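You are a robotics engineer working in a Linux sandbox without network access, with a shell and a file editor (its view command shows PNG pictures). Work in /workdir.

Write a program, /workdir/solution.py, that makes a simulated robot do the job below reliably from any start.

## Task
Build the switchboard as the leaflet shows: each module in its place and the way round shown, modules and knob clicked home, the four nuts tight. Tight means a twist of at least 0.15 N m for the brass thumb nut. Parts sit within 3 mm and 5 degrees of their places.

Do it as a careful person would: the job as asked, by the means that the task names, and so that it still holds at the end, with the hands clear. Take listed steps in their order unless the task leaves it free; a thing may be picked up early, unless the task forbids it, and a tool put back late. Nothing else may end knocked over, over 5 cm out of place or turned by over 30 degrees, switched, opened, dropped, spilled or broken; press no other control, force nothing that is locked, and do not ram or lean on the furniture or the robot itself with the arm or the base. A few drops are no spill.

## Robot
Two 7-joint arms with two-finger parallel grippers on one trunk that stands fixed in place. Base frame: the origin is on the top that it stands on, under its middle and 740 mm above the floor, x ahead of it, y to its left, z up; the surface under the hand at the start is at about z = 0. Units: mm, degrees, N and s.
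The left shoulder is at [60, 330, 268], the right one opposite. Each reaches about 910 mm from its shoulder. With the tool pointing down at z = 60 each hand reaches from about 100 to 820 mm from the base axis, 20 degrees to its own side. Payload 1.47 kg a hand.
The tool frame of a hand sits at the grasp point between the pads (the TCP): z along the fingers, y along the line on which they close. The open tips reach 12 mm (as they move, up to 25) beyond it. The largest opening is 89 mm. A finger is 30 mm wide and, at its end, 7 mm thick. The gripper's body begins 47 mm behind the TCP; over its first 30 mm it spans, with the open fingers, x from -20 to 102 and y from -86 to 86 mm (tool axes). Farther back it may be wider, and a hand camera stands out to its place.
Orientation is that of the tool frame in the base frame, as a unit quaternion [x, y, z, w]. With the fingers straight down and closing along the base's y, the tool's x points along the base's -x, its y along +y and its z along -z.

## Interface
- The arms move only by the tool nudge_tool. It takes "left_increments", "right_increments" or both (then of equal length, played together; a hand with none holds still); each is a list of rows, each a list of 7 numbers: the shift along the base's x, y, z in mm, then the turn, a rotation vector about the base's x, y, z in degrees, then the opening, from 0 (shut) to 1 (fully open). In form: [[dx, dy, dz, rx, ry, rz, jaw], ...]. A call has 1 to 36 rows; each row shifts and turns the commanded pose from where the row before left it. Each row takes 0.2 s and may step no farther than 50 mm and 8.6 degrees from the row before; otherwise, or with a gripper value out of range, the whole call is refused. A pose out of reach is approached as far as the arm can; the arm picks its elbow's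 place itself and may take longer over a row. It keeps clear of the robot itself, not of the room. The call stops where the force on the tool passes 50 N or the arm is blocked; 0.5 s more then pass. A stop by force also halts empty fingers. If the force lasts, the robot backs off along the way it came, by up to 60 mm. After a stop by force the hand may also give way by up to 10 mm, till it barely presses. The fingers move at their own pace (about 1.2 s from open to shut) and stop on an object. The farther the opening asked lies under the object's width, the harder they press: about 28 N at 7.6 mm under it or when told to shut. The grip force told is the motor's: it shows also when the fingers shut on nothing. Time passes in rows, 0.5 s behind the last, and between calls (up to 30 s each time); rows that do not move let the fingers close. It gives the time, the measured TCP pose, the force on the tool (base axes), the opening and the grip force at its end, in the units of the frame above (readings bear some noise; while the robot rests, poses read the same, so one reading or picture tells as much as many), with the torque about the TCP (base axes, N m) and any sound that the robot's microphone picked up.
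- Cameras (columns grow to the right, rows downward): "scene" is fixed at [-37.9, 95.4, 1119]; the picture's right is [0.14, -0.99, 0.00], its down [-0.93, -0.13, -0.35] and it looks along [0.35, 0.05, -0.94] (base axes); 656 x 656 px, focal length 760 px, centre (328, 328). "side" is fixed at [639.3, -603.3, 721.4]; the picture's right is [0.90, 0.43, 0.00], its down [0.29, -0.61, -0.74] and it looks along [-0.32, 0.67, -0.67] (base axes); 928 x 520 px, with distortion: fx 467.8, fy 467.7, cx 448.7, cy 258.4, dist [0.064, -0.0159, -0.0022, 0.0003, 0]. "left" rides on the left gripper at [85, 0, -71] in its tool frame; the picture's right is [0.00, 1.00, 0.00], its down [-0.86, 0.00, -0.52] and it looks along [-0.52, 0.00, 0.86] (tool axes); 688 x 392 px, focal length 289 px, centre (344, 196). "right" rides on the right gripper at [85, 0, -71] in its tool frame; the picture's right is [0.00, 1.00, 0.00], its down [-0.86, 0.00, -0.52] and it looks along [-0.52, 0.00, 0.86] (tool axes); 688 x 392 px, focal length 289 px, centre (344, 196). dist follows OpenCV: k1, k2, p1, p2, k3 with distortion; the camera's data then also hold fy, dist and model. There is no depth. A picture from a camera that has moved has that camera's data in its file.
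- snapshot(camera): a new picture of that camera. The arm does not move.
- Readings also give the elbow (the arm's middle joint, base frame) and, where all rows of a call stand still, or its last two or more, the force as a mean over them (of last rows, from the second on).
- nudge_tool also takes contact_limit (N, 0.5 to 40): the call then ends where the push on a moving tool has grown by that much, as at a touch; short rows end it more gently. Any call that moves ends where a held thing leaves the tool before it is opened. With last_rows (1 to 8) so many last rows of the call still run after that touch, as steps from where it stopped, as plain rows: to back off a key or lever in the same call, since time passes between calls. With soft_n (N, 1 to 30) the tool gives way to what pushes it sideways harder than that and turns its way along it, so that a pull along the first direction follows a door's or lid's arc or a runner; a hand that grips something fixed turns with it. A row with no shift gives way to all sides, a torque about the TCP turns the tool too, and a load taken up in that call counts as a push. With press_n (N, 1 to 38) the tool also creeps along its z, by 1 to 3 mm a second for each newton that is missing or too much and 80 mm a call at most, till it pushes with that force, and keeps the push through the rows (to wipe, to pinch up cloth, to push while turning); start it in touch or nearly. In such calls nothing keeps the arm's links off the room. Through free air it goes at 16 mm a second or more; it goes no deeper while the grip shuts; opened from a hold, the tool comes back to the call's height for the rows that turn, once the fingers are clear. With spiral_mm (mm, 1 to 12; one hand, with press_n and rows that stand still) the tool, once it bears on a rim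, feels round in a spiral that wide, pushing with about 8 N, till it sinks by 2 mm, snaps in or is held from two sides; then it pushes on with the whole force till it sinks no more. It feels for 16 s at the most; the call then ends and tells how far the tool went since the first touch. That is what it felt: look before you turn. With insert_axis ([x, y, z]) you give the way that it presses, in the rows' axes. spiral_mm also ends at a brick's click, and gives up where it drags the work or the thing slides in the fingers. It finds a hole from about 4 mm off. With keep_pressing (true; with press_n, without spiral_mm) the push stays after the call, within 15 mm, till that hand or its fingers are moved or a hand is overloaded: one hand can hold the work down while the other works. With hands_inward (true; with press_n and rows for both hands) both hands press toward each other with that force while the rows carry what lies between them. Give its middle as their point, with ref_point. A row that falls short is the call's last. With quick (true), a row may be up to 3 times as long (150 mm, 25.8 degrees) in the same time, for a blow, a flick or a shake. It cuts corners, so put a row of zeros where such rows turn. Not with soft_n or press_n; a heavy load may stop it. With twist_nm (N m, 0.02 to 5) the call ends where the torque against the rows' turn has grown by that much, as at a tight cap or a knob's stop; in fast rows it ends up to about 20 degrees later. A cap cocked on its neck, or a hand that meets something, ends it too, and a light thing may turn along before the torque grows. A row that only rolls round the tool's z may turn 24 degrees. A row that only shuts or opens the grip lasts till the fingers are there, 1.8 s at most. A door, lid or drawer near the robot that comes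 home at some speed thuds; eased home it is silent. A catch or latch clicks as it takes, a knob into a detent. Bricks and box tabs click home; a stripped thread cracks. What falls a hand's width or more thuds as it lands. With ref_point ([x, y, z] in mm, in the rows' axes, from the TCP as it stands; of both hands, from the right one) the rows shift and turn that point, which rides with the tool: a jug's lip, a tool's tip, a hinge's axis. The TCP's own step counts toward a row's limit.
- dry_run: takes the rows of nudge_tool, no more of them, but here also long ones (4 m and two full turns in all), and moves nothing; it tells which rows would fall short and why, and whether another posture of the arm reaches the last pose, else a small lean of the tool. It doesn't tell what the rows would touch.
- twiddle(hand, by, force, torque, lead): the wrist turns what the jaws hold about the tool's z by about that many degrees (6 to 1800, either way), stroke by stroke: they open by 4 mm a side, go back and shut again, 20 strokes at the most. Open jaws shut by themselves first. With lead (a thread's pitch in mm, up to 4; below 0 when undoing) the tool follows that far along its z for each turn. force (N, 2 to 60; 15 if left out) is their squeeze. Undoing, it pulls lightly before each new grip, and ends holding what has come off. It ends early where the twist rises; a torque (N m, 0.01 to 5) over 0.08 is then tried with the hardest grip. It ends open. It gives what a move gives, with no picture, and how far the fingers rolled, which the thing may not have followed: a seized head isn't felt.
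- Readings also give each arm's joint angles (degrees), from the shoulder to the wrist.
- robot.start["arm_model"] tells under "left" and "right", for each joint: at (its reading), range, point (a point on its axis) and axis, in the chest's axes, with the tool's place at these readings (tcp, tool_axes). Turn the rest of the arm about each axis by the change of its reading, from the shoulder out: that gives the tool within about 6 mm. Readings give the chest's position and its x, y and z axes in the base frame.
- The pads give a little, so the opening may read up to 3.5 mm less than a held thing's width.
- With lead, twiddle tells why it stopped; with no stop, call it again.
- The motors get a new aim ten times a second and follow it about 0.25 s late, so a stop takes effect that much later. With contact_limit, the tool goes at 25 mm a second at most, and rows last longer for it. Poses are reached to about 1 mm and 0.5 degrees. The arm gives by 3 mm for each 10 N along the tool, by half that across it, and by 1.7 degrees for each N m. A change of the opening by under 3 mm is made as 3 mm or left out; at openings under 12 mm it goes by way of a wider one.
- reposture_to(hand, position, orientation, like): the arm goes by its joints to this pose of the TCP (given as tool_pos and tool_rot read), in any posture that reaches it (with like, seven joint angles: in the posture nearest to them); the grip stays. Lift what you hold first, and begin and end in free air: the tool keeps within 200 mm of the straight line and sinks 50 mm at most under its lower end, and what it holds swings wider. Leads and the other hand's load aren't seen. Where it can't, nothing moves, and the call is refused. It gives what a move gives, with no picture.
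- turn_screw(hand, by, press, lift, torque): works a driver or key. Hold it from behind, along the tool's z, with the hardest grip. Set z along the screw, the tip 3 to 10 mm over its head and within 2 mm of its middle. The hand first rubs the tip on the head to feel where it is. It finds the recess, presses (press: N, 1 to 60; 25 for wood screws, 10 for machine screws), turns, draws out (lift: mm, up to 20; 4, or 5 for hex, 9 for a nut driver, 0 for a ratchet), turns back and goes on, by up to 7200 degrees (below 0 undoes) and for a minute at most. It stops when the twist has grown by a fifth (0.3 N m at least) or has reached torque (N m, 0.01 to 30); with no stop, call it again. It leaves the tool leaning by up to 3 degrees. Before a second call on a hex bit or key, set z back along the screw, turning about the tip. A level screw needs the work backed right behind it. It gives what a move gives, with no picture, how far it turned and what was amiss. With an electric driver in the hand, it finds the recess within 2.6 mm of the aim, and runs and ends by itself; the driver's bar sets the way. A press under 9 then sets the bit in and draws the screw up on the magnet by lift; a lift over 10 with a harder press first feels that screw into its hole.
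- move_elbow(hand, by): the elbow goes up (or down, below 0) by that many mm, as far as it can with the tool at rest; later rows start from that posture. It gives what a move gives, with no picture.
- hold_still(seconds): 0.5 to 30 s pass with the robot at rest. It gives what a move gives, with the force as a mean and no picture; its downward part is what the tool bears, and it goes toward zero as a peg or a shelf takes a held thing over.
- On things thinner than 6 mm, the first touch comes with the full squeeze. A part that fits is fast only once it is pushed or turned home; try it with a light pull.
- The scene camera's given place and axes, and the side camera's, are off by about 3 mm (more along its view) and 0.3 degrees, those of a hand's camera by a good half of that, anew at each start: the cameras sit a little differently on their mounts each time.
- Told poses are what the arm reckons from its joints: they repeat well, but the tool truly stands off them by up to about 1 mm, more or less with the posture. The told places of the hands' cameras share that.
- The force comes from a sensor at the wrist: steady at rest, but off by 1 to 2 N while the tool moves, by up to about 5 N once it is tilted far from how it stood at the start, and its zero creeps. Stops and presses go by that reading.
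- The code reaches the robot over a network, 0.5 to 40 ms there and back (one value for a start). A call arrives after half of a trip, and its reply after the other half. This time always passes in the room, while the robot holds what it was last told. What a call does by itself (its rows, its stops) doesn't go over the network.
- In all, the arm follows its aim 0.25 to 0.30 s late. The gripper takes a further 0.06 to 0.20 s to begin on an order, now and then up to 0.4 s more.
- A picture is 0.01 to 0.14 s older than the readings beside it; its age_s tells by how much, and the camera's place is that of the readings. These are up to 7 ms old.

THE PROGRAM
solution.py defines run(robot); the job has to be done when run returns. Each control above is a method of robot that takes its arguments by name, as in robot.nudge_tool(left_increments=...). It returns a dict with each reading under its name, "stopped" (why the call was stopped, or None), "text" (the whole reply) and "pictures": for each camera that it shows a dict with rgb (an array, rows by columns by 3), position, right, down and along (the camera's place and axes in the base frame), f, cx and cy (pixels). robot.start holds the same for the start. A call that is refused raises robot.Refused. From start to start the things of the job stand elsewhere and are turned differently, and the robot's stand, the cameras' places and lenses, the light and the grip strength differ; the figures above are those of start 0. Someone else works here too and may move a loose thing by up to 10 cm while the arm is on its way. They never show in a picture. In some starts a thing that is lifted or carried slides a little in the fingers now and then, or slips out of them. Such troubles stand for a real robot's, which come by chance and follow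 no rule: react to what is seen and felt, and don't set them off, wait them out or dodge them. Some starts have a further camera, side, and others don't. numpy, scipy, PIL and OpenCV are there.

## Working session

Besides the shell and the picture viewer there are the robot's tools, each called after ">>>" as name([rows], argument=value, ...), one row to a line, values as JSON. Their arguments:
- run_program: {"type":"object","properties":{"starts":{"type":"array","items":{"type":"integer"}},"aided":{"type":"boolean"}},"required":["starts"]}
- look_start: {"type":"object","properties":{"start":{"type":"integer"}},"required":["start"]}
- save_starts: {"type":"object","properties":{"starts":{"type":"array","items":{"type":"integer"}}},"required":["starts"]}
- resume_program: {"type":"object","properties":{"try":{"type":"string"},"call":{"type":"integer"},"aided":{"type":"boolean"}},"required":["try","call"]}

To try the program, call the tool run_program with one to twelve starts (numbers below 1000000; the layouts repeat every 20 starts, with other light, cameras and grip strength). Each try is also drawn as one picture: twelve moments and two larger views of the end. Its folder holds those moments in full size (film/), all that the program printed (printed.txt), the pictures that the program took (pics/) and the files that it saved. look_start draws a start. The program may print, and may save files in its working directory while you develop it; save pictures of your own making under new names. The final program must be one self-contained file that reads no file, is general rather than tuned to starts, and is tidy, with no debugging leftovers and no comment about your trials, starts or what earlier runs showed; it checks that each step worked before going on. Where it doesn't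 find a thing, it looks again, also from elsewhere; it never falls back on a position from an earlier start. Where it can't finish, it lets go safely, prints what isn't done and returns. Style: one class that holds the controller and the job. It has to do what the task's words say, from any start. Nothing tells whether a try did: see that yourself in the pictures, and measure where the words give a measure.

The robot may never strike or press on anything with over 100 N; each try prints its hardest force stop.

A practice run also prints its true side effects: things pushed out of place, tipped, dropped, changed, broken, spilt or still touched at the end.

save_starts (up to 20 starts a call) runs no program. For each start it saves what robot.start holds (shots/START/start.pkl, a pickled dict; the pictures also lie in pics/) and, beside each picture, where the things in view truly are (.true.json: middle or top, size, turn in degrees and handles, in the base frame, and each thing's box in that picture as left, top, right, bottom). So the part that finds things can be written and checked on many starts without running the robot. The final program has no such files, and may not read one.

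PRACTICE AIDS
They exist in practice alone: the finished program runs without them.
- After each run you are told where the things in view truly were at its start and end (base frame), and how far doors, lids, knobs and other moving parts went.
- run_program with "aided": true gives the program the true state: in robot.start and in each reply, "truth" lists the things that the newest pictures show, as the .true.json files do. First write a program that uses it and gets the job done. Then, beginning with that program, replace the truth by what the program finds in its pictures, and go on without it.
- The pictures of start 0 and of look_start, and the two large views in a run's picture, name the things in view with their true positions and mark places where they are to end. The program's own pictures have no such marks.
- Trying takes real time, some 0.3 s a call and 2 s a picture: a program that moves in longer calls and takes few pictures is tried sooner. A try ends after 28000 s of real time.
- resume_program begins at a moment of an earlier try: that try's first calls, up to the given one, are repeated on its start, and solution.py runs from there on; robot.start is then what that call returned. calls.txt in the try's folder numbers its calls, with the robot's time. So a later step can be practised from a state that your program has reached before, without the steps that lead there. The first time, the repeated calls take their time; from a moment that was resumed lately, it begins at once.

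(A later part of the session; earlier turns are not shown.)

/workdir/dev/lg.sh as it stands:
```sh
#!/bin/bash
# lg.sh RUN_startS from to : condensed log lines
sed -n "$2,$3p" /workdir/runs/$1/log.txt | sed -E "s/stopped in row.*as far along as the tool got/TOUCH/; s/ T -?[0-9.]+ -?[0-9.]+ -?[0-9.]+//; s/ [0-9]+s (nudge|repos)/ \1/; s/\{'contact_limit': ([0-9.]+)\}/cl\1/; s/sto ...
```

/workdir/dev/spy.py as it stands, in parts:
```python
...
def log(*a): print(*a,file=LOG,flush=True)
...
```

```bash
cd /workdir; n=$(grep -n "CHECK MODULES" runs/034_start76/log.txt | head -1 | cut -d: -f1); dev/lg.sh 034_start76 $((n-48)) $((n+22)) 190 | grep -v "^    \(rocker\|knob\|breaker\) at"
```

```text
  #243 repos l 411.3 -85.5 110.4 -119.8 60.1 -0.0 F -1.1 -0.3 0.3 w 44.8 g 27.3    
  #244 snapshot
    grip -1.2 0.4 -0.6 -0.1 0.2 0.1 part z -19.1 0.4 29.8 err -0.2 -0.6 -2.0 yaw -179.9 tilt 1
  #245 nudge l 411.7 -84.5 112.3 -119.9 59.9 -0.0 F -1.3 -0.1 0.4 w 44.8 g 27.5    
  #246 nudge l 411.4 -84.6 61.4 -119.9 59.9 -0.0 F -1.5 -0.5 0.4 w 44.8 g 27.5 cl8   
  #247 nudge l 411.3 -84.7 30.3 -119.9 59.9 -0.0 F -2.0 -0.2 2.0 w 44.8 g 27.4 cl3   
  #248 nudge l 410.9 -84.1 30.4 -119.9 59.9 -0.0 F -1.6 -0.6 1.2 w 44.8 g 27.1    
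  #249 nudge l 410.9 -84.1 30.3 -119.9 59.9 -0.0 F -1.6 -0.4 0.6 w 58.0 g 0.1    
  #250 nudge l 411.1 -84.0 110.2 -120.0 59.7 -0.2 F -1.6 -0.3 0.2 w 58.0 g 0.1    
STEP 5 lamp after call 250 cpu 67
  move left cost 1.55 fit from 420 -71 44 60 -0 0 to 226 137 72 58 -0 0
  #251 repos l 419.6 -71.0 124.2 60.1 -0.0 -0.2 F -0.2 0.2 -0.2 w 58.0 g 0.0    
  #252 snapshot
    lamp at 419.6 -69.9 -0.0 60.1 -0.0 0.0 q 0.64 m 0.84 from 211 err -0.4 -0.9 0.0 yaw -179.9 tilt 0
  #253 nudge l 419.7 -69.8 84.6 60.3 -0.0 0.0 F -0.3 0.1 0.3 w 58.0 g 0.0    
  #254 nudge l 419.2 -69.8 44.1 60.3 -0.1 0.1 F -0.7 0.0 -0.2 w 58.0 g 0.2 cl6   
  #255 nudge l 419.1 -69.8 44.1 60.3 -0.1 0.1 F -0.6 0.1 0.0 w 44.8 g 27.3    
  #256 nudge l 419.3 -69.4 124.8 60.3 -0.1 0.1 F -0.8 -0.3 -0.5 w 44.8 g 27.7    
  #257 repos l 226.2 136.7 124.9 58.2 -0.1 0.1 F -0.2 -0.1 -0.6 w 44.8 g 27.2    
  #258 snapshot
    5 at 288.4 165.4 0.0 57.7 -0.0 0.0 q 0.42 m 0.93 from 242 err 1.4 -0.6 -0.8 yaw 179.7 tilt 0
    grip 0.0 -0.4 2.7 0.0 3.0 0.1 part z 0.0 -0.4 47.1 err 0.9 0.3 -0.2 yaw -179.9 tilt 0
  #259 nudge l 225.6 134.4 127.4 57.9 -3.1 -0.0 F -0.5 0.1 -0.5 w 44.8 g 27.9    
  #260 nudge l 225.6 135.5 90.2 57.9 -3.0 -0.1 F -0.4 -0.1 -0.4 w 44.8 g 27.5 cl3.5 TOUCH  
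  #261 nudge l 224.9 135.6 79.1 57.9 -2.8 0.1 F -0.9 0.0 -3.2 w 44.8 g 27.6 cl30 TOUCH  
  #262 nudge l 225.1 135.3 79.5 57.9 -2.8 0.1 F -0.7 0.0 -3.6 w 44.8 g 27.6    
  #263 snapshot
    5 at 290.1 165.7 0.0 57.8 -0.0 0.0 q 0.31 m 0.88 from 209 err 3.1 -0.3 -0.8 yaw 179.8 tilt 0
    close: m 0.88 seen
  #264 nudge l 225.4 135.4 79.6 57.9 -2.8 0.1 F -0.6 0.1 -3.4 w 44.8 g 27.3    
  #265 nudge l 224.9 136.5 80.2 57.9 -2.8 0.1 F -0.5 -0.2 -0.2 w 54.0 g 0.1    
INSERTED 5 snapped False calls 9
  #266 nudge l 225.0 136.1 105.8 57.9 -2.8 -0.1 F -0.5 -0.1 -0.3 w 54.0 g 0.0    
  #267 nudge l 225.1 136.1 104.4 57.9 -2.8 0.0 F -0.6 0.0 -0.6 w 22.0 g 0.0    
  #268 nudge l 228.6 138.4 101.2 57.9 -0.1 -0.3 F -0.5 0.1 -0.2 w 22.0 g 0.1    
  #269 nudge l 228.6 138.7 85.9 57.9 -0.1 -0.2 F -0.7 0.6 0.7 w 22.0 g 0.1 cl3 TOUCH  
  #270 nudge l 229.8 138.0 87.3 57.9 -0.2 -0.3 F -0.4 0.0 -0.3 w 22.0 g 0.0  STOP 339 N  snap, thud 
  #271 nudge l 228.4 138.7 86.3 57.8 -0.1 -0.3 F -0.3 -0.3 -0.2 w 22.0 g 0.1    
  #272 nudge l 228.3 139.1 110.3 57.8 -0.1 -0.3 F -0.4 -0.1 -0.6 w 22.0 g 0.1    
  #273 nudge l 228.6 139.0 110.4 57.9 -0.1 -0.3 F -0.4 -0.2 -0.6 w 22.0 g 0.0    
  #274 nudge l 225.9 139.3 100.8 57.8 -0.1 -0.3 F -0.5 0.0 -0.4 w 22.0 g 0.0    
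  #275 nudge l 226.2 138.9 81.3 57.9 -0.1 -0.2 F -0.3 0.0 -0.4 w 22.0 g 0.0 cl3 TOUCH  
  #276 nudge l 226.2 138.9 81.5 57.9 -0.1 -0.3 F -0.4 -0.1 -0.4 w 22.0 g 0.0    
  #277 nudge l 226.1 138.9 135.0 57.8 -0.0 -0.4 F -0.5 -0.1 -0.2 w 22.0 g 0.0    
  CHECK MODULES
  #278 repos l 357.8 233.5 155.3 44.9 31.1 0.1 F -0.1 -0.5 -0.4 w 22.0 g 0.0    
  #279 snapshot
  #280 repos l 221.7 98.2 155.6 -135.2 31.2 0.1 F -1.0 0.2 0.3 w 22.0 g 0.1    
  #281 snapshot
  #282 nudge l 221.8 98.0 155.6 -134.7 31.3 0.1 F -1.0 0.2 0.4 w 58.0 g 0.1    
  #283 repos l 321.6 146.0 121.8 57.8 -0.2 0.1 F -0.6 0.1 -0.6 w 58.0 g 0.0    
  #284 nudge l 320.6 145.6 146.6 57.8 -0.2 0.1 F -0.5 0.0 -0.2 w 58.0 g 0.1    
  #285 nudge l 320.8 146.4 146.5 57.7 -0.2 0.1 F -0.3 0.0 -0.1 w 0.0 g 22.7    
  #286 nudge l 320.9 146.4 99.5 57.8 0.1 0.1 F -0.6 -0.2 -0.1 w 0.0 g 22.4    
  #287 nudge l 321.6 145.7 80.3 57.8 -0.0 0.0 F -0.4 0.3 0.2 w 0.0 g 22.4 cl3 TOUCH  
  #288 nudge l 321.6 145.7 80.3 57.8 0.1 -0.1 F -1.2 0.7 2.4 w 0.0 g 22.1    
  #289 nudge l 321.6 145.7 80.3 57.8 -0.0 0.0 F -2.4 1.5 5.3 w 0.0 g 22.7    
  #290 nudge l 321.6 145.7 80.3 57.8 0.1 -0.1 F -4.4 1.0 9.9 w 0.0 g 22.3    
  #291 nudge l 321.5 145.7 80.3 57.8 0.0 -0.3 F -4.2 3.8 14.6 w 0.0 g 22.2    
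  #292 nudge l 321.5 145.7 80.3 57.8 0.0 -0.3 F -4.4 2.0 15.5 w 0.0 g 22.1    
  #293 nudge l 321.4 145.7 80.3 57.8 0.0 -0.5 F -5.0 3.3 22.0 w 0.0 g 21.6    
  #294 nudge l 321.4 145.8 80.2 57.8 -0.0 -0.7 F -5.2 1.3 23.0 w 0.0 g 22.5    
  #295 nudge l 321.4 145.8 80.2 57.8 -0.0 -0.7 F -4.7 3.9 27.5 w 0.0 g 21.4    
  #296 nudge l 321.3 145.8 80.2 57.8 -0.0 -0.7 F -6.1 2.9 31.6 w 0.0 g 22.2    
  #297 nudge l 321.3 145.8 80.2 57.7 -0.0 -0.9 F -5.2 3.2 35.3 w 0.0 g 21.9    
  #298 nudge l 321.2 145.9 80.2 57.7 0.0 -1.0 F -5.6 1.5 36.9 w 0.0 g 21.7    
```

```bash
cd /workdir; cat src/e1_moves.py | sed -n 36,260p
```

```text
    def joints(self):
        return np.array(self.reading("joint angles"))

    def force(self):
        return np.array(self.reading("contact_force")) - self.tare

    def command(self, control, **arguments):
        """Calls one of the robot's controls, and returns why it stopped early, if it did."""
        self.readings = getattr(self.robot, control)(**arguments)
        self.snapped |= "snap" in str(self.readings.get("heard"))
        self.jolted |= "thud" in str(self.readings.get("heard"))
        stopped = self.readings["stopped"] or ""
        if stopped:
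            self.arm.aim = self.tool()
        if self.held and ("left the tool" in stopped or self.reading("width") < self.held.grasp.width / 2):
            kind, self.held, self.lost_at = self.held.kind, None, self.tool()[:3, 3]
            raise RuntimeError(f"the {kind} slipped out of the fingers")
        return stopped

    def rows(self, step, count, **options):
        row = [*(np.asarray(step) / count).tolist(), self.arm.opening / FULL_OPENING]
        return self.command("nudge_tool", **{f"{self.hand}_increments": [row] * count}, **options)

    def nudge(self, goal, stride=25, **options):
        """Moves the tool straight to a pose close by."""
        step, self.arm.aim = difference(self.arm.aim, goal), goal
        count = int(np.clip(np.ceil(max(norm(step[:3]) / stride, norm(step[3:]) / 7)), 1, 36))
        return self.rows(step, count, **options)

    def rise(self, by):
        return self.nudge(shifted(self.arm.aim, UP * by))

    def set_fingers(self, opening):
        self.arm.opening = opening
        self.rows(np.zeros(6), 1)

    def let_go(self, opening):
        """Takes the load off the hand and opens it."""
        self.nudge(self.tool())
        self.held = None
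        self.set_fingers(opening)

    # ------------------------------------------------------------ keeping clear

    def robot_blocks(self, hand):
        """The camera mast, and the other arm where it stands idle."""
        other = self.arms[HANDS[hand == HANDS[0]]]
        line, tool = links(other, other.idle), forward(other, other.idle)[0]
        return [block(pose((8, 0, 68)), (132, 112, 136), 45), column((-10, 10), 45, 0, 1100), column(other.foot, 75, 0, 190),
                column(other.foot, 125, 190, 400), *link_blocks(line), block(tool @ pose((25, 0, -75)), (160, 172, 190), 50)]

    def obstacles(self, hand, without=()):
        """The robot, the walls behind the table and at its left end, and everything on it."""
        far, left = self.table[1]
        solids = self.robot_blocks(hand) + [block(pose((far + 100, 0, 400)), (200, 3000, 1600)),
                                            block(pose((300, left + 100, 400)), (3000, 200, 1600))]
        if not self.board:
            return solids + [block(pose((400, 0, 0)), (800, 3000, 200))]
        solids.append(block(self.leaflet.frame @ pose(pitch=30) @ pose((60, 0, 155)), (124, 432, 316)))
        return solids + stand_blocks(self.stands) + [bounding_block(thing.kind, thing.frame) for thing in [self.board, *self.loose]
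                                                     if not any(thing is other for other in without)]

    def room(self, hand, joints, opening, obstacles, load=None):
        """By how much the fingers, the hand, the arm and a load are clearer than they have to be."""
        arm = self.arms[hand]
        tool, line = forward(arm, joints)[0], links(arm, joints)
        fingers, body = (apply(tool, points) for points in hand_points(round(opening)))
        along = np.vstack([np.linspace(start, end, 6) for start, end in zip(line, line[1:])])[3:]
        own = [column(arm.foot, 85, 0, 190), column(arm.foot, 110, 190, 340)]
        spare = [clearance(fingers, obstacles) - 2.5, clearance(body, obstacles + own) - 7, body[:, 2].min() - 10,
                 clearance(along, obstacles, LINK_RADIUS + 30) - LINK_RADIUS]
        if load is not None:
            spare.append(clearance(apply(tool, load), [*obstacles, column(arm.foot, 63, 0, 340)]) - 4)
        return min(spare)

    def effort(self, hand, tool, opening, obstacles, margins=(0, 10)):
        """How awkward or cramped it is to come down to this pose; infinite without the margins there and above it."""
        arm, cost = self.arms[hand], 0
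        for height, wanted in zip((0, HOVER), margins):
            joints = posture(arm, shifted(tool, UP * height))
            if strain(arm, joints) == np.inf or (room := self.room(hand, joints, opening, obstacles)) < wanted:
                return np.inf
            cost = max(cost, strain(arm, joints) + max(0, 10 - room) / 20)
        return cost + 0.7 * sum(hand == other and norm(difference(tool, known)) < 25 for other, known in self.failures)

    def stopovers(self, ends):
        """Postures to pass through between two: above either, or in the open with the wrist turned as in either."""
        tools = [shifted(tool, UP * (height - tool[2, 3])) for tool in (forward(self.arm, joints)[0] for joints in ends)
                 for height in (150, 220, 330) if height > tool[2, 3]]
        stops = [posture(self.arm, tool) for tool in tools]
        for out, bearing, height in product((260, 400, 530), range(-60, 61, 30), (170, 300)):
            middle = posture(self.arm, tool_pose(apply(pose(self.arm.foot, bearing), (out, 0, height)), 180 + bearing))
            stops += [np.r_[middle[:6], joints[6]] for joints in ends]
        return [joints for joints in stops if strain(self.arm, joints) < np.inf]

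    def route(self, last, refused):
        """The shortest clear chain of postures that leads to the last; a leg is checked only when its turn comes."""
        obstacles, opening = self.obstacles(self.hand), self.held.grasp.width if self.held else self.arm.opening
        load = surface_points(bounding_block(self.held.kind, self.held.grip), 15) if self.held else None

        def room(joints):
            return self.room(self.hand, joints, opening, obstacles, load) if forward(self.arm, joints)[0][2, 3] > 60 else -np.inf

        def is_clear(i, j):
            least = min(10, *(room(stops[end]) - 2 for end in (i, j)))
            between = np.linspace(stops[i], stops[j], int(joint_span(stops[i], stops[j]) / 2.5) + 2)
            return (not any(np.allclose((stops[i], stops[j]), leg, atol=2) for leg in refused)
                    and all(room(joints) >= least for joints in np.random.default_rng(0).permutation(between)))

        stops = [self.joints(), last]
        if room(last) < -4:
            return []
        if is_clear(0, 1):
            return [last]
        stops += [joints for joints in self.stopovers(stops) if room(joints) > 12]
        lengths = joint_span(np.array(stops)[:, None], stops) + 25 * (1 - np.eye(len(stops)))
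        queue, chains = [(0, 0, 0, 0)], {}
        while queue and 1 not in chains:
            _, gone, i, j = heappop(queue)
            if j not in chains and (not chains or is_clear(i, j)):
                chains[j] = [*chains.get(i, ()), stops[j]]
                for k, length in enumerate(gone + lengths[j]):
                    heappush(queue, (length + 1.5 * lengths[k, 1], length, j, k))
        return chains.get(1, [])[1:]

    def swing(self, joints):
        """Goes by the joints to a posture; in halves where the robot won't make the whole move at once."""
        goal = forward(self.arm, joints)[0]
        try:
            stopped = self.command("reposture_to", hand=self.hand, position=goal[:3, 3].tolist(), like=joints.tolist(),
                                   orientation=Rotation.from_matrix(goal[:3, :3]).as_quat().tolist())
        except self.robot.Refused:
            if np.abs(joints - self.joints()).max() < 45:
                raise
            self.swing((self.joints() + joints) / 2)
            return self.swing(joints)
        if stopped:
            raise RuntimeError(f"the {self.hand} arm was stopped on its way")
        self.arm.aim = goal

    def travel(self, goal):
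        """Takes the hand through free air to a pose, by the first way that is clear."""
        if norm(difference(self.arm.aim, goal)) < 20:
            self.nudge(goal)
            return
        last, refused = posture(self.arm, goal), []
        while strain(self.arm, last) < np.inf and len(refused) < 5 and (route := self.route(last, refused)):
            try:
                for joints in route:
                    self.swing(joints)
                return
            except self.robot.Refused:
                refused.append((self.joints(), joints))
        raise RuntimeError(f"the {self.hand} hand found no clear way")

    def park(self):
        """Takes the hand up and out to its own side."""
        base, (right, left) = self.arm.foot, self.table[:, 1]
        aside = np.clip(base[1] + 200 * np.sign(base[1]), right, left - 160) - base[1]
        out = np.array([np.sqrt(250 ** 2 - aside ** 2), aside])
        self.travel(tool_pose((*(base[:2] + out), 450), 180 + heading(out)))
        self.arm.idle = self.joints()

    def use(self, hand):
        if hand != self.hand:
            self.park()
            self.hand, self.arm = hand, self.arms[hand]
```

```bash
cd /workdir/dev; cat > t47.py <<'EOF'
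import re,glob,sys,numpy as np
rows=[]
for f in sorted(glob.glob('/workdir/runs/03[14]_*/log.txt')+glob.glob('/workdir/runs/036_*/log.txt')):
    L=open(f).read().split('\n'); kind=None; board=None
    for i,l in enumerate(L):
        if l.startswith('STEP'): kind=l.split()[2]; num=int(l.split()[1])
        m=re.match(r'    \d+ at (\S+) (\S+) \S+ (\S+) .* err (\S+) (\S+) (\S+) yaw (\S+)',l)
        if m: board=[float(x) for x in m.groups()]
        if l.startswith('    grip') and 'err' in l: g=l; gi=i; gb=board
        if "'contact_limit': 30" in l:
            j=next((k for k in range(i,min(i+70,len(L))) if L[k].startswith(('INSERTED','SETBACK'))),None)
            if j is None: continue
            w=g.split(); d=[float(x) for x in w[1:7]]; e=[float(x) for x in w[13:16]]; yaw=float(w[17]); tilt=int(w[19])
            prev=[x for x in L[:gi] if ' F ' in x][-1].split(' F ')[0].split()[-6:]
            now=l.split(' F ')[0].split()[-6:]
            a=np.radians(gb[2]); R=np.array([[np.cos(a),np.sin(a)],[-np.sin(a),np.cos(a)]]); off=R@(np.array(gb[3:5])-e[:2])
            dy=((gb[6]-yaw)+90)%180-90
            rows.append((f[14:25],num,kind,d,off,dy,tilt,[float(x) for x in prev],[float(x) for x in now],'True' in L[j],'snap' in l,L[j][:7]))
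print(len(rows))
for r in rows:
    if r[1]!=9 and not r[10] or abs(r[3][4])>1.2 or r[6]>0:
        print(r[0],r[1],r[2][:3],'grip x %.1f z %.1f tilt %.1f'%(r[3][0],r[3][2],r[3][4]),'| off',r[4].round(1),'dyaw %.1f'%r[5],'truetilt',r[6],'hand',r[7][4:],'end z',r[8][2],'snap',r[10],r[9])
import collections
print(collections.Counter((r[1],r[10]) for r in rows))
for s in (True,False):
    S=[r for r in rows if r[10]==s and r[1]!=9]
    print(s,len(S),'rms off',np.sqrt(np.mean([r[4]**2 for r in S],0)).round(2),'dyaw',np.sqrt(np.mean([r[5]**2 for r in S])).round(2))
EOF
python t47.py | cut -c1-170; grep -n "^SLOTS\|^STEPS" -A4 ../src/a_head.py
```

```text
139
031_start42 7 roc grip x 1.2 z 0.2 tilt 0.2 | off [0.9 0.4] dyaw 0.0 truetilt 0 hand [-0.0, -0.2] end z 78.1 snap False False
031_start44 7 roc grip x 0.2 z 0.5 tilt -0.1 | off [0.3 0.1] dyaw -0.7 truetilt 0 hand [0.2, 0.0] end z 78.7 snap False False
031_start45 5 lam grip x -2.2 z 0.6 tilt 0.1 | off [-0.5  0.1] dyaw -0.1 truetilt 0 hand [-0.1, 0.1] end z 76.9 snap False False
031_start45 7 roc grip x -1.2 z -0.3 tilt 0.1 | off [ 1.2 -1.4] dyaw 0.2 truetilt 0 hand [-0.0, -0.2] end z 78.9 snap False False
031_start45 9 roc grip x -0.6 z 1.7 tilt 2.9 | off [1.  0.5] dyaw -0.3 truetilt 0 hand [0.1, -0.1] end z 82.9 snap False False
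031_start46 7 roc grip x -1.2 z -0.3 tilt 0.9 | off [-0.3  0.5] dyaw 0.1 truetilt 0 hand [0.2, -0.0] end z 78.5 snap False False
031_start46 11 roc grip x 0.1 z 0.6 tilt -0.2 | off [-0.9  0.1] dyaw 0.0 truetilt 1 hand [0.1, -0.2] end z 73.1 snap True True
031_start48 7 roc grip x -1.4 z -0.2 tilt 0.4 | off [ 1.1 -1.1] dyaw -0.3 truetilt 0 hand [-0.1, 0.1] end z 78.2 snap False False
031_start48 9 roc grip x 0.3 z 0.3 tilt 0.4 | off [-0.8 -0.9] dyaw 0.1 truetilt 1 hand [0.1, 0.1] end z 72.3 snap True True
031_start48 11 roc grip x -0.2 z 0.0 tilt 0.4 | off [-0.1 -0.7] dyaw -0.3 truetilt 1 hand [-0.2, -0.1] end z 71.3 snap True True
031_start49 7 roc grip x -1.5 z -0.1 tilt 0.1 | off [-0.9 -0.8] dyaw -0.2 truetilt 0 hand [-0.2, 0.0] end z 78.4 snap False False
031_start49 8 roc grip x -2.7 z 4.3 tilt -4.1 | off [-1.1 -0.8] dyaw -0.1 truetilt 3 hand [-0.0, -0.2] end z 75.0 snap True True
031_start51 5 lam grip x 0.5 z 2.0 tilt 3.4 | off [1.  0.2] dyaw -0.6 truetilt 0 hand [-0.2, 0.0] end z 72.1 snap True True
031_start51 7 roc grip x -0.0 z 0.3 tilt 0.3 | off [ 1. -1.] dyaw 0.1 truetilt 0 hand [0.0, 0.2] end z 78.4 snap False False
031_start52 5 lam grip x 3.0 z 0.3 tilt 1.3 | off [1.3 0.2] dyaw -0.1 truetilt 0 hand [0.1, -0.1] end z 73.2 snap True True
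031_start52 7 roc grip x 0.1 z 0.1 tilt 0.1 | off [ 0.7 -0.2] dyaw 0.0 truetilt 0 hand [0.1, -0.1] end z 78.6 snap False False
031_start52 9 roc grip x 0.2 z 0.2 tilt -0.4 | off [0.3 2.3] dyaw -1.2 truetilt 12 hand [0.1, -0.1] end z 85.7 snap False False
031_start52 9 roc grip x 0.2 z 0.2 tilt 0.6 | off [ 1.1 -0. ] dyaw -0.4 truetilt 1 hand [0.0, -0.3] end z 71.7 snap True True
031_start52 11 roc grip x -1.5 z 0.3 tilt 0.4 | off [2.2 0. ] dyaw 0.0 truetilt 1 hand [0.2, -0.0] end z 72.6 snap True True
031_start56 7 roc grip x -0.4 z 0.3 tilt 0.1 | off [ 1.3 -0.1] dyaw 0.1 truetilt 0 hand [0.0, 0.2] end z 78.6 snap False False
031_start56 11 roc grip x 0.2 z 4.0 tilt 1.7 | off [ 0.2 -0. ] dyaw -0.2 truetilt 1 hand [0.0, -0.3] end z 74.6 snap True True
034_start61 7 roc grip x 1.1 z 0.3 tilt 0.1 | off [0.8 0.8] dyaw -0.3 truetilt 0 hand [0.1, 0.1] end z 78.5 snap False False
034_start61 11 roc grip x 0.2 z 0.6 tilt 0.1 | off [0.4 1.5] dyaw 0.1 truetilt 1 hand [0.1, -0.1] end z 72.4 snap True True
034_start62 7 roc grip x 0.1 z -0.1 tilt 0.2 | off [-0.6 -0.6] dyaw -0.5 truetilt 0 hand [-0.1, 0.1] end z 78.2 snap False False
034_start63 7 roc grip x -0.0 z 0.2 tilt 0.0 | off [0.2 0.6] dyaw -0.8 truetilt 0 hand [0.1, -0.1] end z 78.9 snap False False
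034_start64 5 lam grip x -0.2 z 0.2 tilt 1.0 | off [ 1.  -0.2] dyaw -0.4 truetilt 0 hand [-0.0, 0.2] end z 75.0 snap False False
034_start64 7 roc grip x -0.8 z 0.1 tilt 0.1 | off [-0.1  0.1] dyaw -0.3 truetilt 0 hand [-0.0, 0.2] end z 78.9 snap False False
034_start64 11 roc grip x -9.6 z -0.8 tilt -18.2 | off [-0.5 -0.3] dyaw 0.0 truetilt 0 hand [18.5, -0.5] end z 73.7 snap False False
034_start65 7 roc grip x 2.4 z 0.1 tilt 0.3 | off [ 1.  -1.1] dyaw 0.2 truetilt 0 hand [-0.0, 0.0] end z 78.9 snap False False
034_start67 7 roc grip x 0.3 z -0.4 tilt 1.0 | off [ 0.7 -1.5] dyaw -0.3 truetilt 1 hand [-0.2, -0.1] end z 78.2 snap False False
034_start67 11 roc grip x 3.2 z 5.3 tilt 4.0 | off [-0.   0.4] dyaw -0.4 truetilt 4 hand [0.1, -0.1] end z 85.1 snap False False
034_start68 7 roc grip x -0.2 z 0.0 tilt 0.3 | off [-0.2  0.1] dyaw -0.3 truetilt 0 hand [-0.1, -0.2] end z 79.2 snap False False
034_start68 11 roc grip x 0.3 z 0.7 tilt -0.0 | off [0.3 1.1] dyaw -0.6 truetilt 1 hand [0.2, -0.1] end z 72.7 snap True True
034_start70 6 bre grip x 1.1 z 1.5 tilt 4.2 | off [ 0.9 -0.4] dyaw 0.0 truetilt 2 hand [0.1, 0.1] end z 75.9 snap True True
034_start70 7 roc grip x 0.6 z 0.1 tilt 0.6 | off [ 0.1 -0.9] dyaw 0.1 truetilt 0 hand [0.1, -0.1] end z 78.2 snap False False
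034_start70 9 roc grip x -1.0 z -0.0 tilt 0.3 | off [-0.9  0.3] dyaw -0.7 truetilt 1 hand [-0.2, 0.0] end z 74.0 snap True True
034_start70 10 roc grip x -0.7 z 2.8 tilt 1.6 | off [-0.4  1. ] dyaw -0.7 truetilt 2 hand [-0.0, 0.0] end z 76.3 snap True True
034_start71 7 roc grip x -1.9 z 0.4 tilt -0.1 | off [ 1.  -0.3] dyaw -0.3 truetilt 0 hand [0.2, 0.1] end z 78.8 snap False False
034_start71 11 roc grip x 0.7 z -0.5 tilt -0.1 | off [0.5 0.7] dyaw 0.0 truetilt 1 hand [-0.3, -0.2] end z 71.5 snap True True
034_start71 12 roc grip x -2.7 z 0.2 tilt 0.2 | off [-1.4 -0.8] dyaw 0.4 truetilt 0 hand [0.1, 0.1] end z 74.8 snap False True
034_start73 7 roc grip x -1.7 z -0.2 tilt 0.5 | off [ 1.  -0.9] dyaw 0.1 truetilt 0 hand [0.0, 0.2] end z 78.8 snap False False
034_start76 5 lam grip x 0.0 z 2.7 tilt 3.0 | off [-0.5 -0.9] dyaw -0.4 truetilt 0 hand [-0.1, 0.1] end z 79.1 snap False False
034_start78 7 roc grip x -0.2 z 0.0 tilt 0.1 | off [ 0.  -0.7] dyaw 0.1 truetilt 0 hand [0.1, -0.1] end z 78.5 snap False False
Counter({(7, False): 20, (8, True): 19, (6, True): 18, (5, True): 17, (9, True): 17, (10, True): 17, (11, True): 12, (12, True): 11, (5, False): 3, (9, False): 2, (11, Fa
True 94 rms off [0.87 0.85] dyaw 0.36
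False 26 rms off [0.78 0.74] dyaw 0.33
38:SLOTS = (("charger", 0, -37), ("fan", 0, 37), ("socket", -45, -37), ("socket", 45, -37),
39-         ("lamp", -56.25, 37), ("breaker", -78.75, 37),
40-         ("rocker", -33.75, 37), ("rocker", 33.75, 37), ("rocker", 56.25, 37),
41-         ("rocker", 78.75, 37), ("rocker", -78.75, -37), ("rocker", 78.75, -37))
42-# The leaflet's steps 2 to 8: each part with its place on the box.
43:STEPS = (("grid", 0, 0, BOX_TOP), *((*slot, GRID_TOP - BODY_HEIGHT) for slot in SLOTS),
44-         ("knob", 0, 37, GRID_TOP - BODY_HEIGHT + CAP_TOP), ("cover", 0, 0, GRID_TOP),
45-         *(("nut", *stud, COVER_TOP) for stud in STUDS))
46-# For each kind: how far above its seat the hand lowers it, from where on it is surely on its way in,
47-# the most force for that, and how far the fingers then open.
```

```bash
cd /workdir; for r in 029_start23 025_start19; do n=$(grep -n -E "limit at [0-9]{3} N|thud" runs/$r/log.txt | head -1 | cut -d: -f1); echo "== $r $n"; dev/lg.sh $r $((n-16)) $((n+1)) 150 | grep -v "^    \(rocker\|knob\|breaker\) at"; done; grep -h "^    grip" runs/03[14]*/log.txt | awk '{z=$4; t=$6; if ((z>1.2||t>1.5||t<-1.5) && $NF<8) print $2,$4,$6,"err",$14,$15,$16,"tilt",$NF}' | head -50
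```

```text
== 029_start23 549
  #410 repos r 214.3 -118.2 124.3 155.7 -0.0 0.0 F 0.1 -0.1 0.7 w 44.8 g 26.9    
  #411 snapshot
    8 at 260.8 -99.6 0.0 156.0 -0.0 0.0 q 0.57 m 0.91 from 207 err 1.8 -0.6 -0.8 yaw 0.0 tilt 0
    grip 1.8 -0.9 0.5 0.1 0.2 -0.1 part z 1.8 -0.9 44.9 err 1.3 -0.1 0.3 yaw -0.3 tilt 0
  #412 nudge r 213.1 -119.8 126.0 155.7 -0.0 0.0 F 0.0 -0.1 0.7 w 44.8 g 27.9    
  #413 nudge r 213.6 -119.0 86.4 155.7 -0.0 0.0 F -0.6 0.1 2.0 w 44.8 g 27.2 cl3.5 TOUCH  
  #414 snapshot
    8 at 260.9 -99.4 0.0 156.0 -0.0 0.0 q 0.57 m 0.90 from 172 err 1.9 -0.4 -0.8 yaw -0.0 tilt 0
    close: m 0.9 seen
  #415 nudge r 213.3 -119.4 86.0 155.7 0.1 -0.1 F -0.1 -0.2 4.3 w 44.8 g 27.3    
  #416 nudge r 213.3 -119.3 85.5 155.8 -0.0 0.0 F -0.4 -0.5 5.2 w 44.8 g 27.0    
  #417 nudge r 213.6 -119.1 84.7 155.8 0.0 0.1 F -1.1 -1.1 7.6 w 44.8 g 27.3    
  #418 nudge r 213.5 -119.2 84.7 155.7 0.1 -0.1 F -0.1 -0.5 8.4 w 44.8 g 27.7    
  #419 nudge r 213.5 -119.2 84.2 155.8 0.1 -0.1 F -0.7 -1.3 10.5 w 44.8 g 26.7    
  #420 nudge r 213.3 -119.7 79.9 155.8 0.1 -0.1 F 0.6 0.5 5.5 w 44.8 g 27.1    
  #421 nudge r 212.5 -120.6 79.9 155.8 -0.0 0.0 F 0.2 0.5 1.7 w 44.8 g 27.4    
  #422 nudge r 212.1 -118.2 82.0 156.1 -0.2 -0.4 F 0.1 -0.3 1.6 w 49.6 g 1.2  STOP 372 N  pop, pop, pop, thud, thud, thud 
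  #423 nudge r 212.0 -117.7 106.2 156.0 -0.3 -0.6 F -0.1 -0.3 0.8 w 54.0 g 0.0    
== 025_start19 936
  #677 repos r 460.0 -227.9 124.1 120.0 0.1 0.1 F -0.4 0.6 0.4 w 58.0 g 0.0    
  #678 snapshot
  #679 nudge r 458.4 -227.5 84.2 120.1 -0.1 0.2 F -0.2 0.4 0.5 w 58.0 g 0.0    
  #680 nudge r 459.0 -226.9 45.0 120.1 -0.1 0.1 F -0.3 0.4 0.1 w 58.0 g 0.0 cl6   
  #681 nudge r 458.9 -226.9 45.0 119.7 -0.1 0.1 F -0.3 0.4 0.6 w 44.7 g 27.4    
  #682 nudge r 458.3 -227.9 125.2 119.7 -0.1 0.1 F -0.1 0.4 0.0 w 44.7 g 27.5    
  #683 repos r 331.6 -170.4 124.5 -27.1 0.1 -0.1 F -0.5 0.4 0.1 w 44.7 g 27.0    
  #684 snapshot
    12 at 278.3 -102.2 0.0 -26.8 -0.0 0.0 q 0.54 m 0.93 from 197 err -0.7 -0.2 -0.8 yaw -179.8 tilt 0
    grip 1.8 -0.0 0.6 0.1 0.3 -0.2 part z 1.8 -0.0 45.0 err 0.0 0.3 0.4 yaw 0.1 tilt 0
  #685 nudge r 333.5 -171.4 125.3 -27.1 -0.4 0.1 F 0.0 0.4 -0.1 w 44.7 g 26.9    
  #686 nudge r 331.0 -171.1 86.9 -26.9 -0.2 -0.7 F -3.2 4.8 -2.4 w 34.8 g 0.0 cl3.5 TOUCH pop, pop, pop, pop 
  #687 snapshot
    close: m 0.23 UNSEEN
  #688 nudge r 332.4 -170.9 87.0 -27.1 -0.6 0.0 F 0.2 0.1 0.4 w 0.0 g 22.5   thud, thud, thud 
SETBACK RuntimeError('the rocker slipped out of the fingers')
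-3.2 13.2 12.8 err 1.1 -4.6 -8.0 tilt 4
0.8 1.3 0.3 err 0.0 -0.6 1.7 tilt 0
-0.3 3.0 0.6 err -1.6 0.6 -1.7 tilt 0
-0.6 1.7 2.9 err -0.5 0.2 -1.1 tilt 0
0.5 1.4 0.2 err 0.6 1.0 -1.2 tilt 0
-2.7 4.3 -4.1 err 1.2 -1.4 0.5 tilt 3
1.0 0.6 5.4 err -0.6 -1.4 -3.2 tilt 1
-0.8 2.2 1.1 err 0.8 -2.3 -1.9 tilt 0
0.5 2.0 3.4 err 2.0 -1.1 -1.9 tilt 0
-0.7 0.9 3.1 err 0.3 0.3 -1.0 tilt 3
-0.9 10.5 15.2 err 0.8 4.0 -7.4 tilt 1
0.2 4.0 1.7 err 2.0 1.1 -1.2 tilt 1
0.0 3.0 -0.1 err 0.7 -1.1 0.2 tilt 0
0.0 11.5 15.8 err -0.5 -3.8 -5.6 tilt 3
1.7 6.2 0.2 err -1.1 -0.1 0.7 tilt 0
0.8 4.9 -3.0 err -0.7 -0.6 0.1 tilt 3
0.7 1.0 -1.7 err -0.9 -1.5 3.5 tilt 3
-0.7 3.1 -0.6 err -2.1 2.0 -2.3 tilt 0
-0.0 2.5 2.6 err -0.1 0.0 0.1 tilt 2
-9.6 -0.8 -18.2 err 0.5 0.4 0.3 tilt 0
-2.1 9.2 13.0 err 0.6 -2.1 -5.6 tilt 5
-0.7 2.9 -0.0 err -1.1 -1.0 -2.9 tilt 0
0.7 1.3 0.2 err 0.4 1.4 0.5 tilt 0
1.1 3.2 -0.6 err 0.3 0.6 0.5 tilt 0
3.2 5.3 4.0 err -0.2 0.1 -1.4 tilt 4
-1.7 5.4 0.9 err -1.5 0.5 -0.8 tilt 1
0.8 9.3 11.9 err 1.7 -3.5 -4.2 tilt 5
0.8 9.3 11.9 err 1.7 -1.7 -5.8 tilt 7
0.1 4.5 0.1 err 1.0 -0.8 -0.9 tilt 0
1.1 1.5 4.2 err 1.3 -0.5 -0.4 tilt 2
-0.5 0.3 1.7 err 1.2 -0.2 -0.8 tilt 2
0.0 3.2 4.3 err 0.3 -0.0 -0.6 tilt 5
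-0.7 2.8 1.6 err 0.6 -1.4 -0.7 tilt 2
2.3 1.0 2.3 err -0.5 0.9 0.3 tilt 3
-0.0 4.2 1.2 err 0.3 2.3 0.2 tilt 0
4.1 -3.6 5.0 err -0.5 -1.0 -0.5 tilt 5
-2.1 10.0 12.5 err 2.5 3.4 -8.9 tilt 4
0.0 1.4 3.8 err 0.7 0.5 -2.6 tilt 1
-1.7 1.8 -1.9 err 2.3 2.5 1.5 tilt 2
-1.7 0.9 -3.2 err 2.3 2.7 0.6 tilt 4
-2.0 4.5 -0.9 err 0.0 -1.6 -0.4 tilt 0
0.0 2.7 3.0 err 0.9 0.3 -0.2 tilt 0
0.8 2.3 -0.2 err 0.4 -0.7 -0.1 tilt 0
```

```bash
cd /workdir; dev/lg.sh 034_start78 58 118 150 | grep -v "^    \(rocker\|socket\|breaker\|charger\|lamp\|fan\) at"
```

```text
  move right cost 2.42 put from 364 258 30 3 0 -0 to 480 215 30 0 -0 0
  #32 repos l 210.4 529.7 449.8 -126.9 0.2 0.1 F -0.5 -0.2 -0.2 w 88.8 g 0.1    
  #33 nudge r 297.9 -405.4 450.2 162.6 -0.0 0.0 F 0.0 0.1 0.1 w 38.4 g 0.1    
  #34 repos r 363.9 258.6 109.5 3.1 0.2 -0.2 F 0.0 0.4 0.0 w 38.4 g 0.1    
  #35 snapshot
    0 at 237.7 245.0 0.0 90.7 -0.0 0.0 q 0.55 m 0.58 from 185 err -0.3 -0.0 -0.7 yaw 179.7 tilt 0
SETBACK RuntimeError("the knob wasn't seen where it lay")
STEP 0 grid after call 35 cpu 28
  slide 40.0 -72.0 0.0 0.0 0.0 -36.0
  #36 nudge r 364.2 258.5 109.5 2.9 0.3 -0.2 F 0.2 0.2 0.1 w 31.5 g 0.1    
  #37 repos r 314.3 301.0 133.3 -89.4 -0.1 0.1 F 0.0 0.3 -0.1 w 31.5 g 0.2    
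  #38 snapshot
    0 at 237.7 244.2 0.0 90.7 -0.0 0.0 q 0.51 m 0.64 from 258 err -0.3 -0.8 -0.8 yaw 179.7 tilt 0
    knob at 363.8 257.7 0.0 -14.8 0.0 -0.0 q 0.61 m 0.87 from 244 err -0.2 -0.3 0.0 yaw -9.8 tilt 0
  #39 nudge r 313.9 300.5 92.6 -89.2 -0.1 0.1 F 0.0 0.4 0.2 w 31.5 g 0.1    
  #40 nudge r 314.4 300.5 52.9 -89.2 -0.1 0.1 F 0.0 0.0 0.2 w 31.5 g 0.1 cl6   
  #41 nudge r 314.0 300.6 53.0 -89.4 -0.2 -0.0 F 0.1 0.2 0.3 w 16.0 g 28.6    
  #42 nudge r 336.9 260.0 52.5 -101.4 -0.1 -0.1 F -1.4 2.3 0.0 w 16.0 g 28.3 cl14   
  #43 nudge r 356.3 216.1 52.1 -113.7 0.1 0.1 F -0.4 1.9 0.1 w 16.0 g 28.1 cl14   
  #44 nudge r 371.0 173.0 52.5 -125.4 -0.0 0.0 F -1.6 2.2 0.1 w 16.0 g 28.0 cl14   
  #45 nudge r 371.2 171.8 52.4 -125.6 -0.0 0.0 F 1.4 1.9 0.2 w 16.0 g 28.3    
  #46 nudge r 370.2 172.4 52.5 -125.6 -0.0 0.0 F 0.0 0.3 0.2 w 31.5 g 0.1    
  #47 nudge r 369.8 171.4 132.4 -125.6 -0.0 0.0 F 0.0 0.6 -0.3 w 31.5 g 0.0    
  #48 snapshot
    0 at 278.7 173.9 0.0 54.4 -0.0 0.0 q 0.53 m 0.65 from 255 err -0.3 -1.1 -0.8 yaw -179.6 tilt 0
STEP 0 grid after call 48 cpu 32
  move left cost 2.07 fit from 239 538 35 -98 -0 0 to 279 174 61 -126 -0 0
  #49 repos r 297.8 -405.5 450.4 162.3 0.2 -0.0 F -0.1 0.6 0.1 w 31.5 g 0.1    
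  #50 nudge l 210.3 529.7 449.8 -126.8 0.1 0.1 F -0.6 -0.2 0.0 w 50.8 g 0.1    
  #51 repos l 238.5 538.2 114.8 -98.4 0.0 0.2 F -0.4 0.4 -0.2 w 50.8 g 0.1    
  #52 snapshot
  #53 nudge l 238.7 536.9 75.2 -98.4 0.0 0.2 F -0.3 -0.4 0.1 w 50.8 g 0.0    
  #54 nudge l 238.4 537.3 35.4 -98.4 0.0 0.2 F -0.2 0.0 0.1 w 50.8 g 0.0 cl6   
  #55 nudge l 238.2 537.1 35.4 -98.4 0.0 0.2 F -1.0 -0.6 2.0 w 34.9 g 27.8    
  #56 nudge l 238.3 537.4 116.0 -98.4 0.0 0.2 F 0.2 -0.3 -1.8 w 34.9 g 28.0    
  #57 repos l 278.6 174.0 111.4 -125.4 -0.1 -0.1 F -0.2 -0.4 -2.5 w 34.9 g 28.0    
  #58 snapshot
    0 at 279.0 173.6 0.0 54.0 -0.0 0.0 q 0.60 m 0.54 from 203 err 0.0 -1.4 -0.8 yaw 180.0 tilt 0
    grip 0.8 0.5 2.3 0.0 -0.2 0.1 part z 0.8 0.5 23.5 err 0.4 -0.7 -0.1 yaw -0.5 tilt 0
  #59 nudge l 277.8 173.5 113.7 -125.9 -0.1 -0.1 F -0.3 -0.2 -2.4 w 34.9 g 27.5    
  #60 nudge l 278.4 173.2 64.2 -125.7 -0.0 0.0 F -0.2 -0.3 -1.7 w 34.9 g 27.8 cl6 TOUCH  
  #61 snapshot
    close: m 0.31 UNSEEN
  #62 nudge l 278.1 173.1 63.9 -125.7 0.1 0.1 F 0.4 0.3 1.5 w 34.9 g 28.2    
  #63 nudge l 278.0 173.1 63.8 -125.7 -0.1 0.1 F -1.0 -0.1 4.8 w 34.9 g 27.9    
  #64 nudge l 278.6 172.7 63.8 -125.7 -0.0 0.0 F -2.6 0.1 8.7 w 34.9 g 27.9    
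  #65 nudge l 278.6 172.8 63.7 -125.7 -0.1 0.1 F -1.3 0.3 13.3 w 34.9 g 28.1    
  #66 nudge l 278.4 173.0 63.7 -125.7 -0.1 0.1 F -0.5 0.2 1.0 w 34.9 g 28.1    
  #67 nudge l 278.4 173.0 63.7 -125.7 -0.1 0.1 F 0.1 -0.2 0.0 w 45.6 g 0.1    
INSERTED 0 snapped False calls 11
  #68 nudge l 278.2 173.1 87.6 -125.7 -0.0 0.3 F -0.1 -0.1 0.0 w 45.6 g 0.1    
  #69 nudge l 278.0 172.7 87.6 -125.7 -0.1 0.1 F -0.3 -0.1 -0.2 w 0.0 g 22.9    
  #70 nudge l 279.1 173.9 89.0 -125.7 -0.0 0.3 F -0.2 -0.1 -0.2 w 0.0 g 22.2    
```

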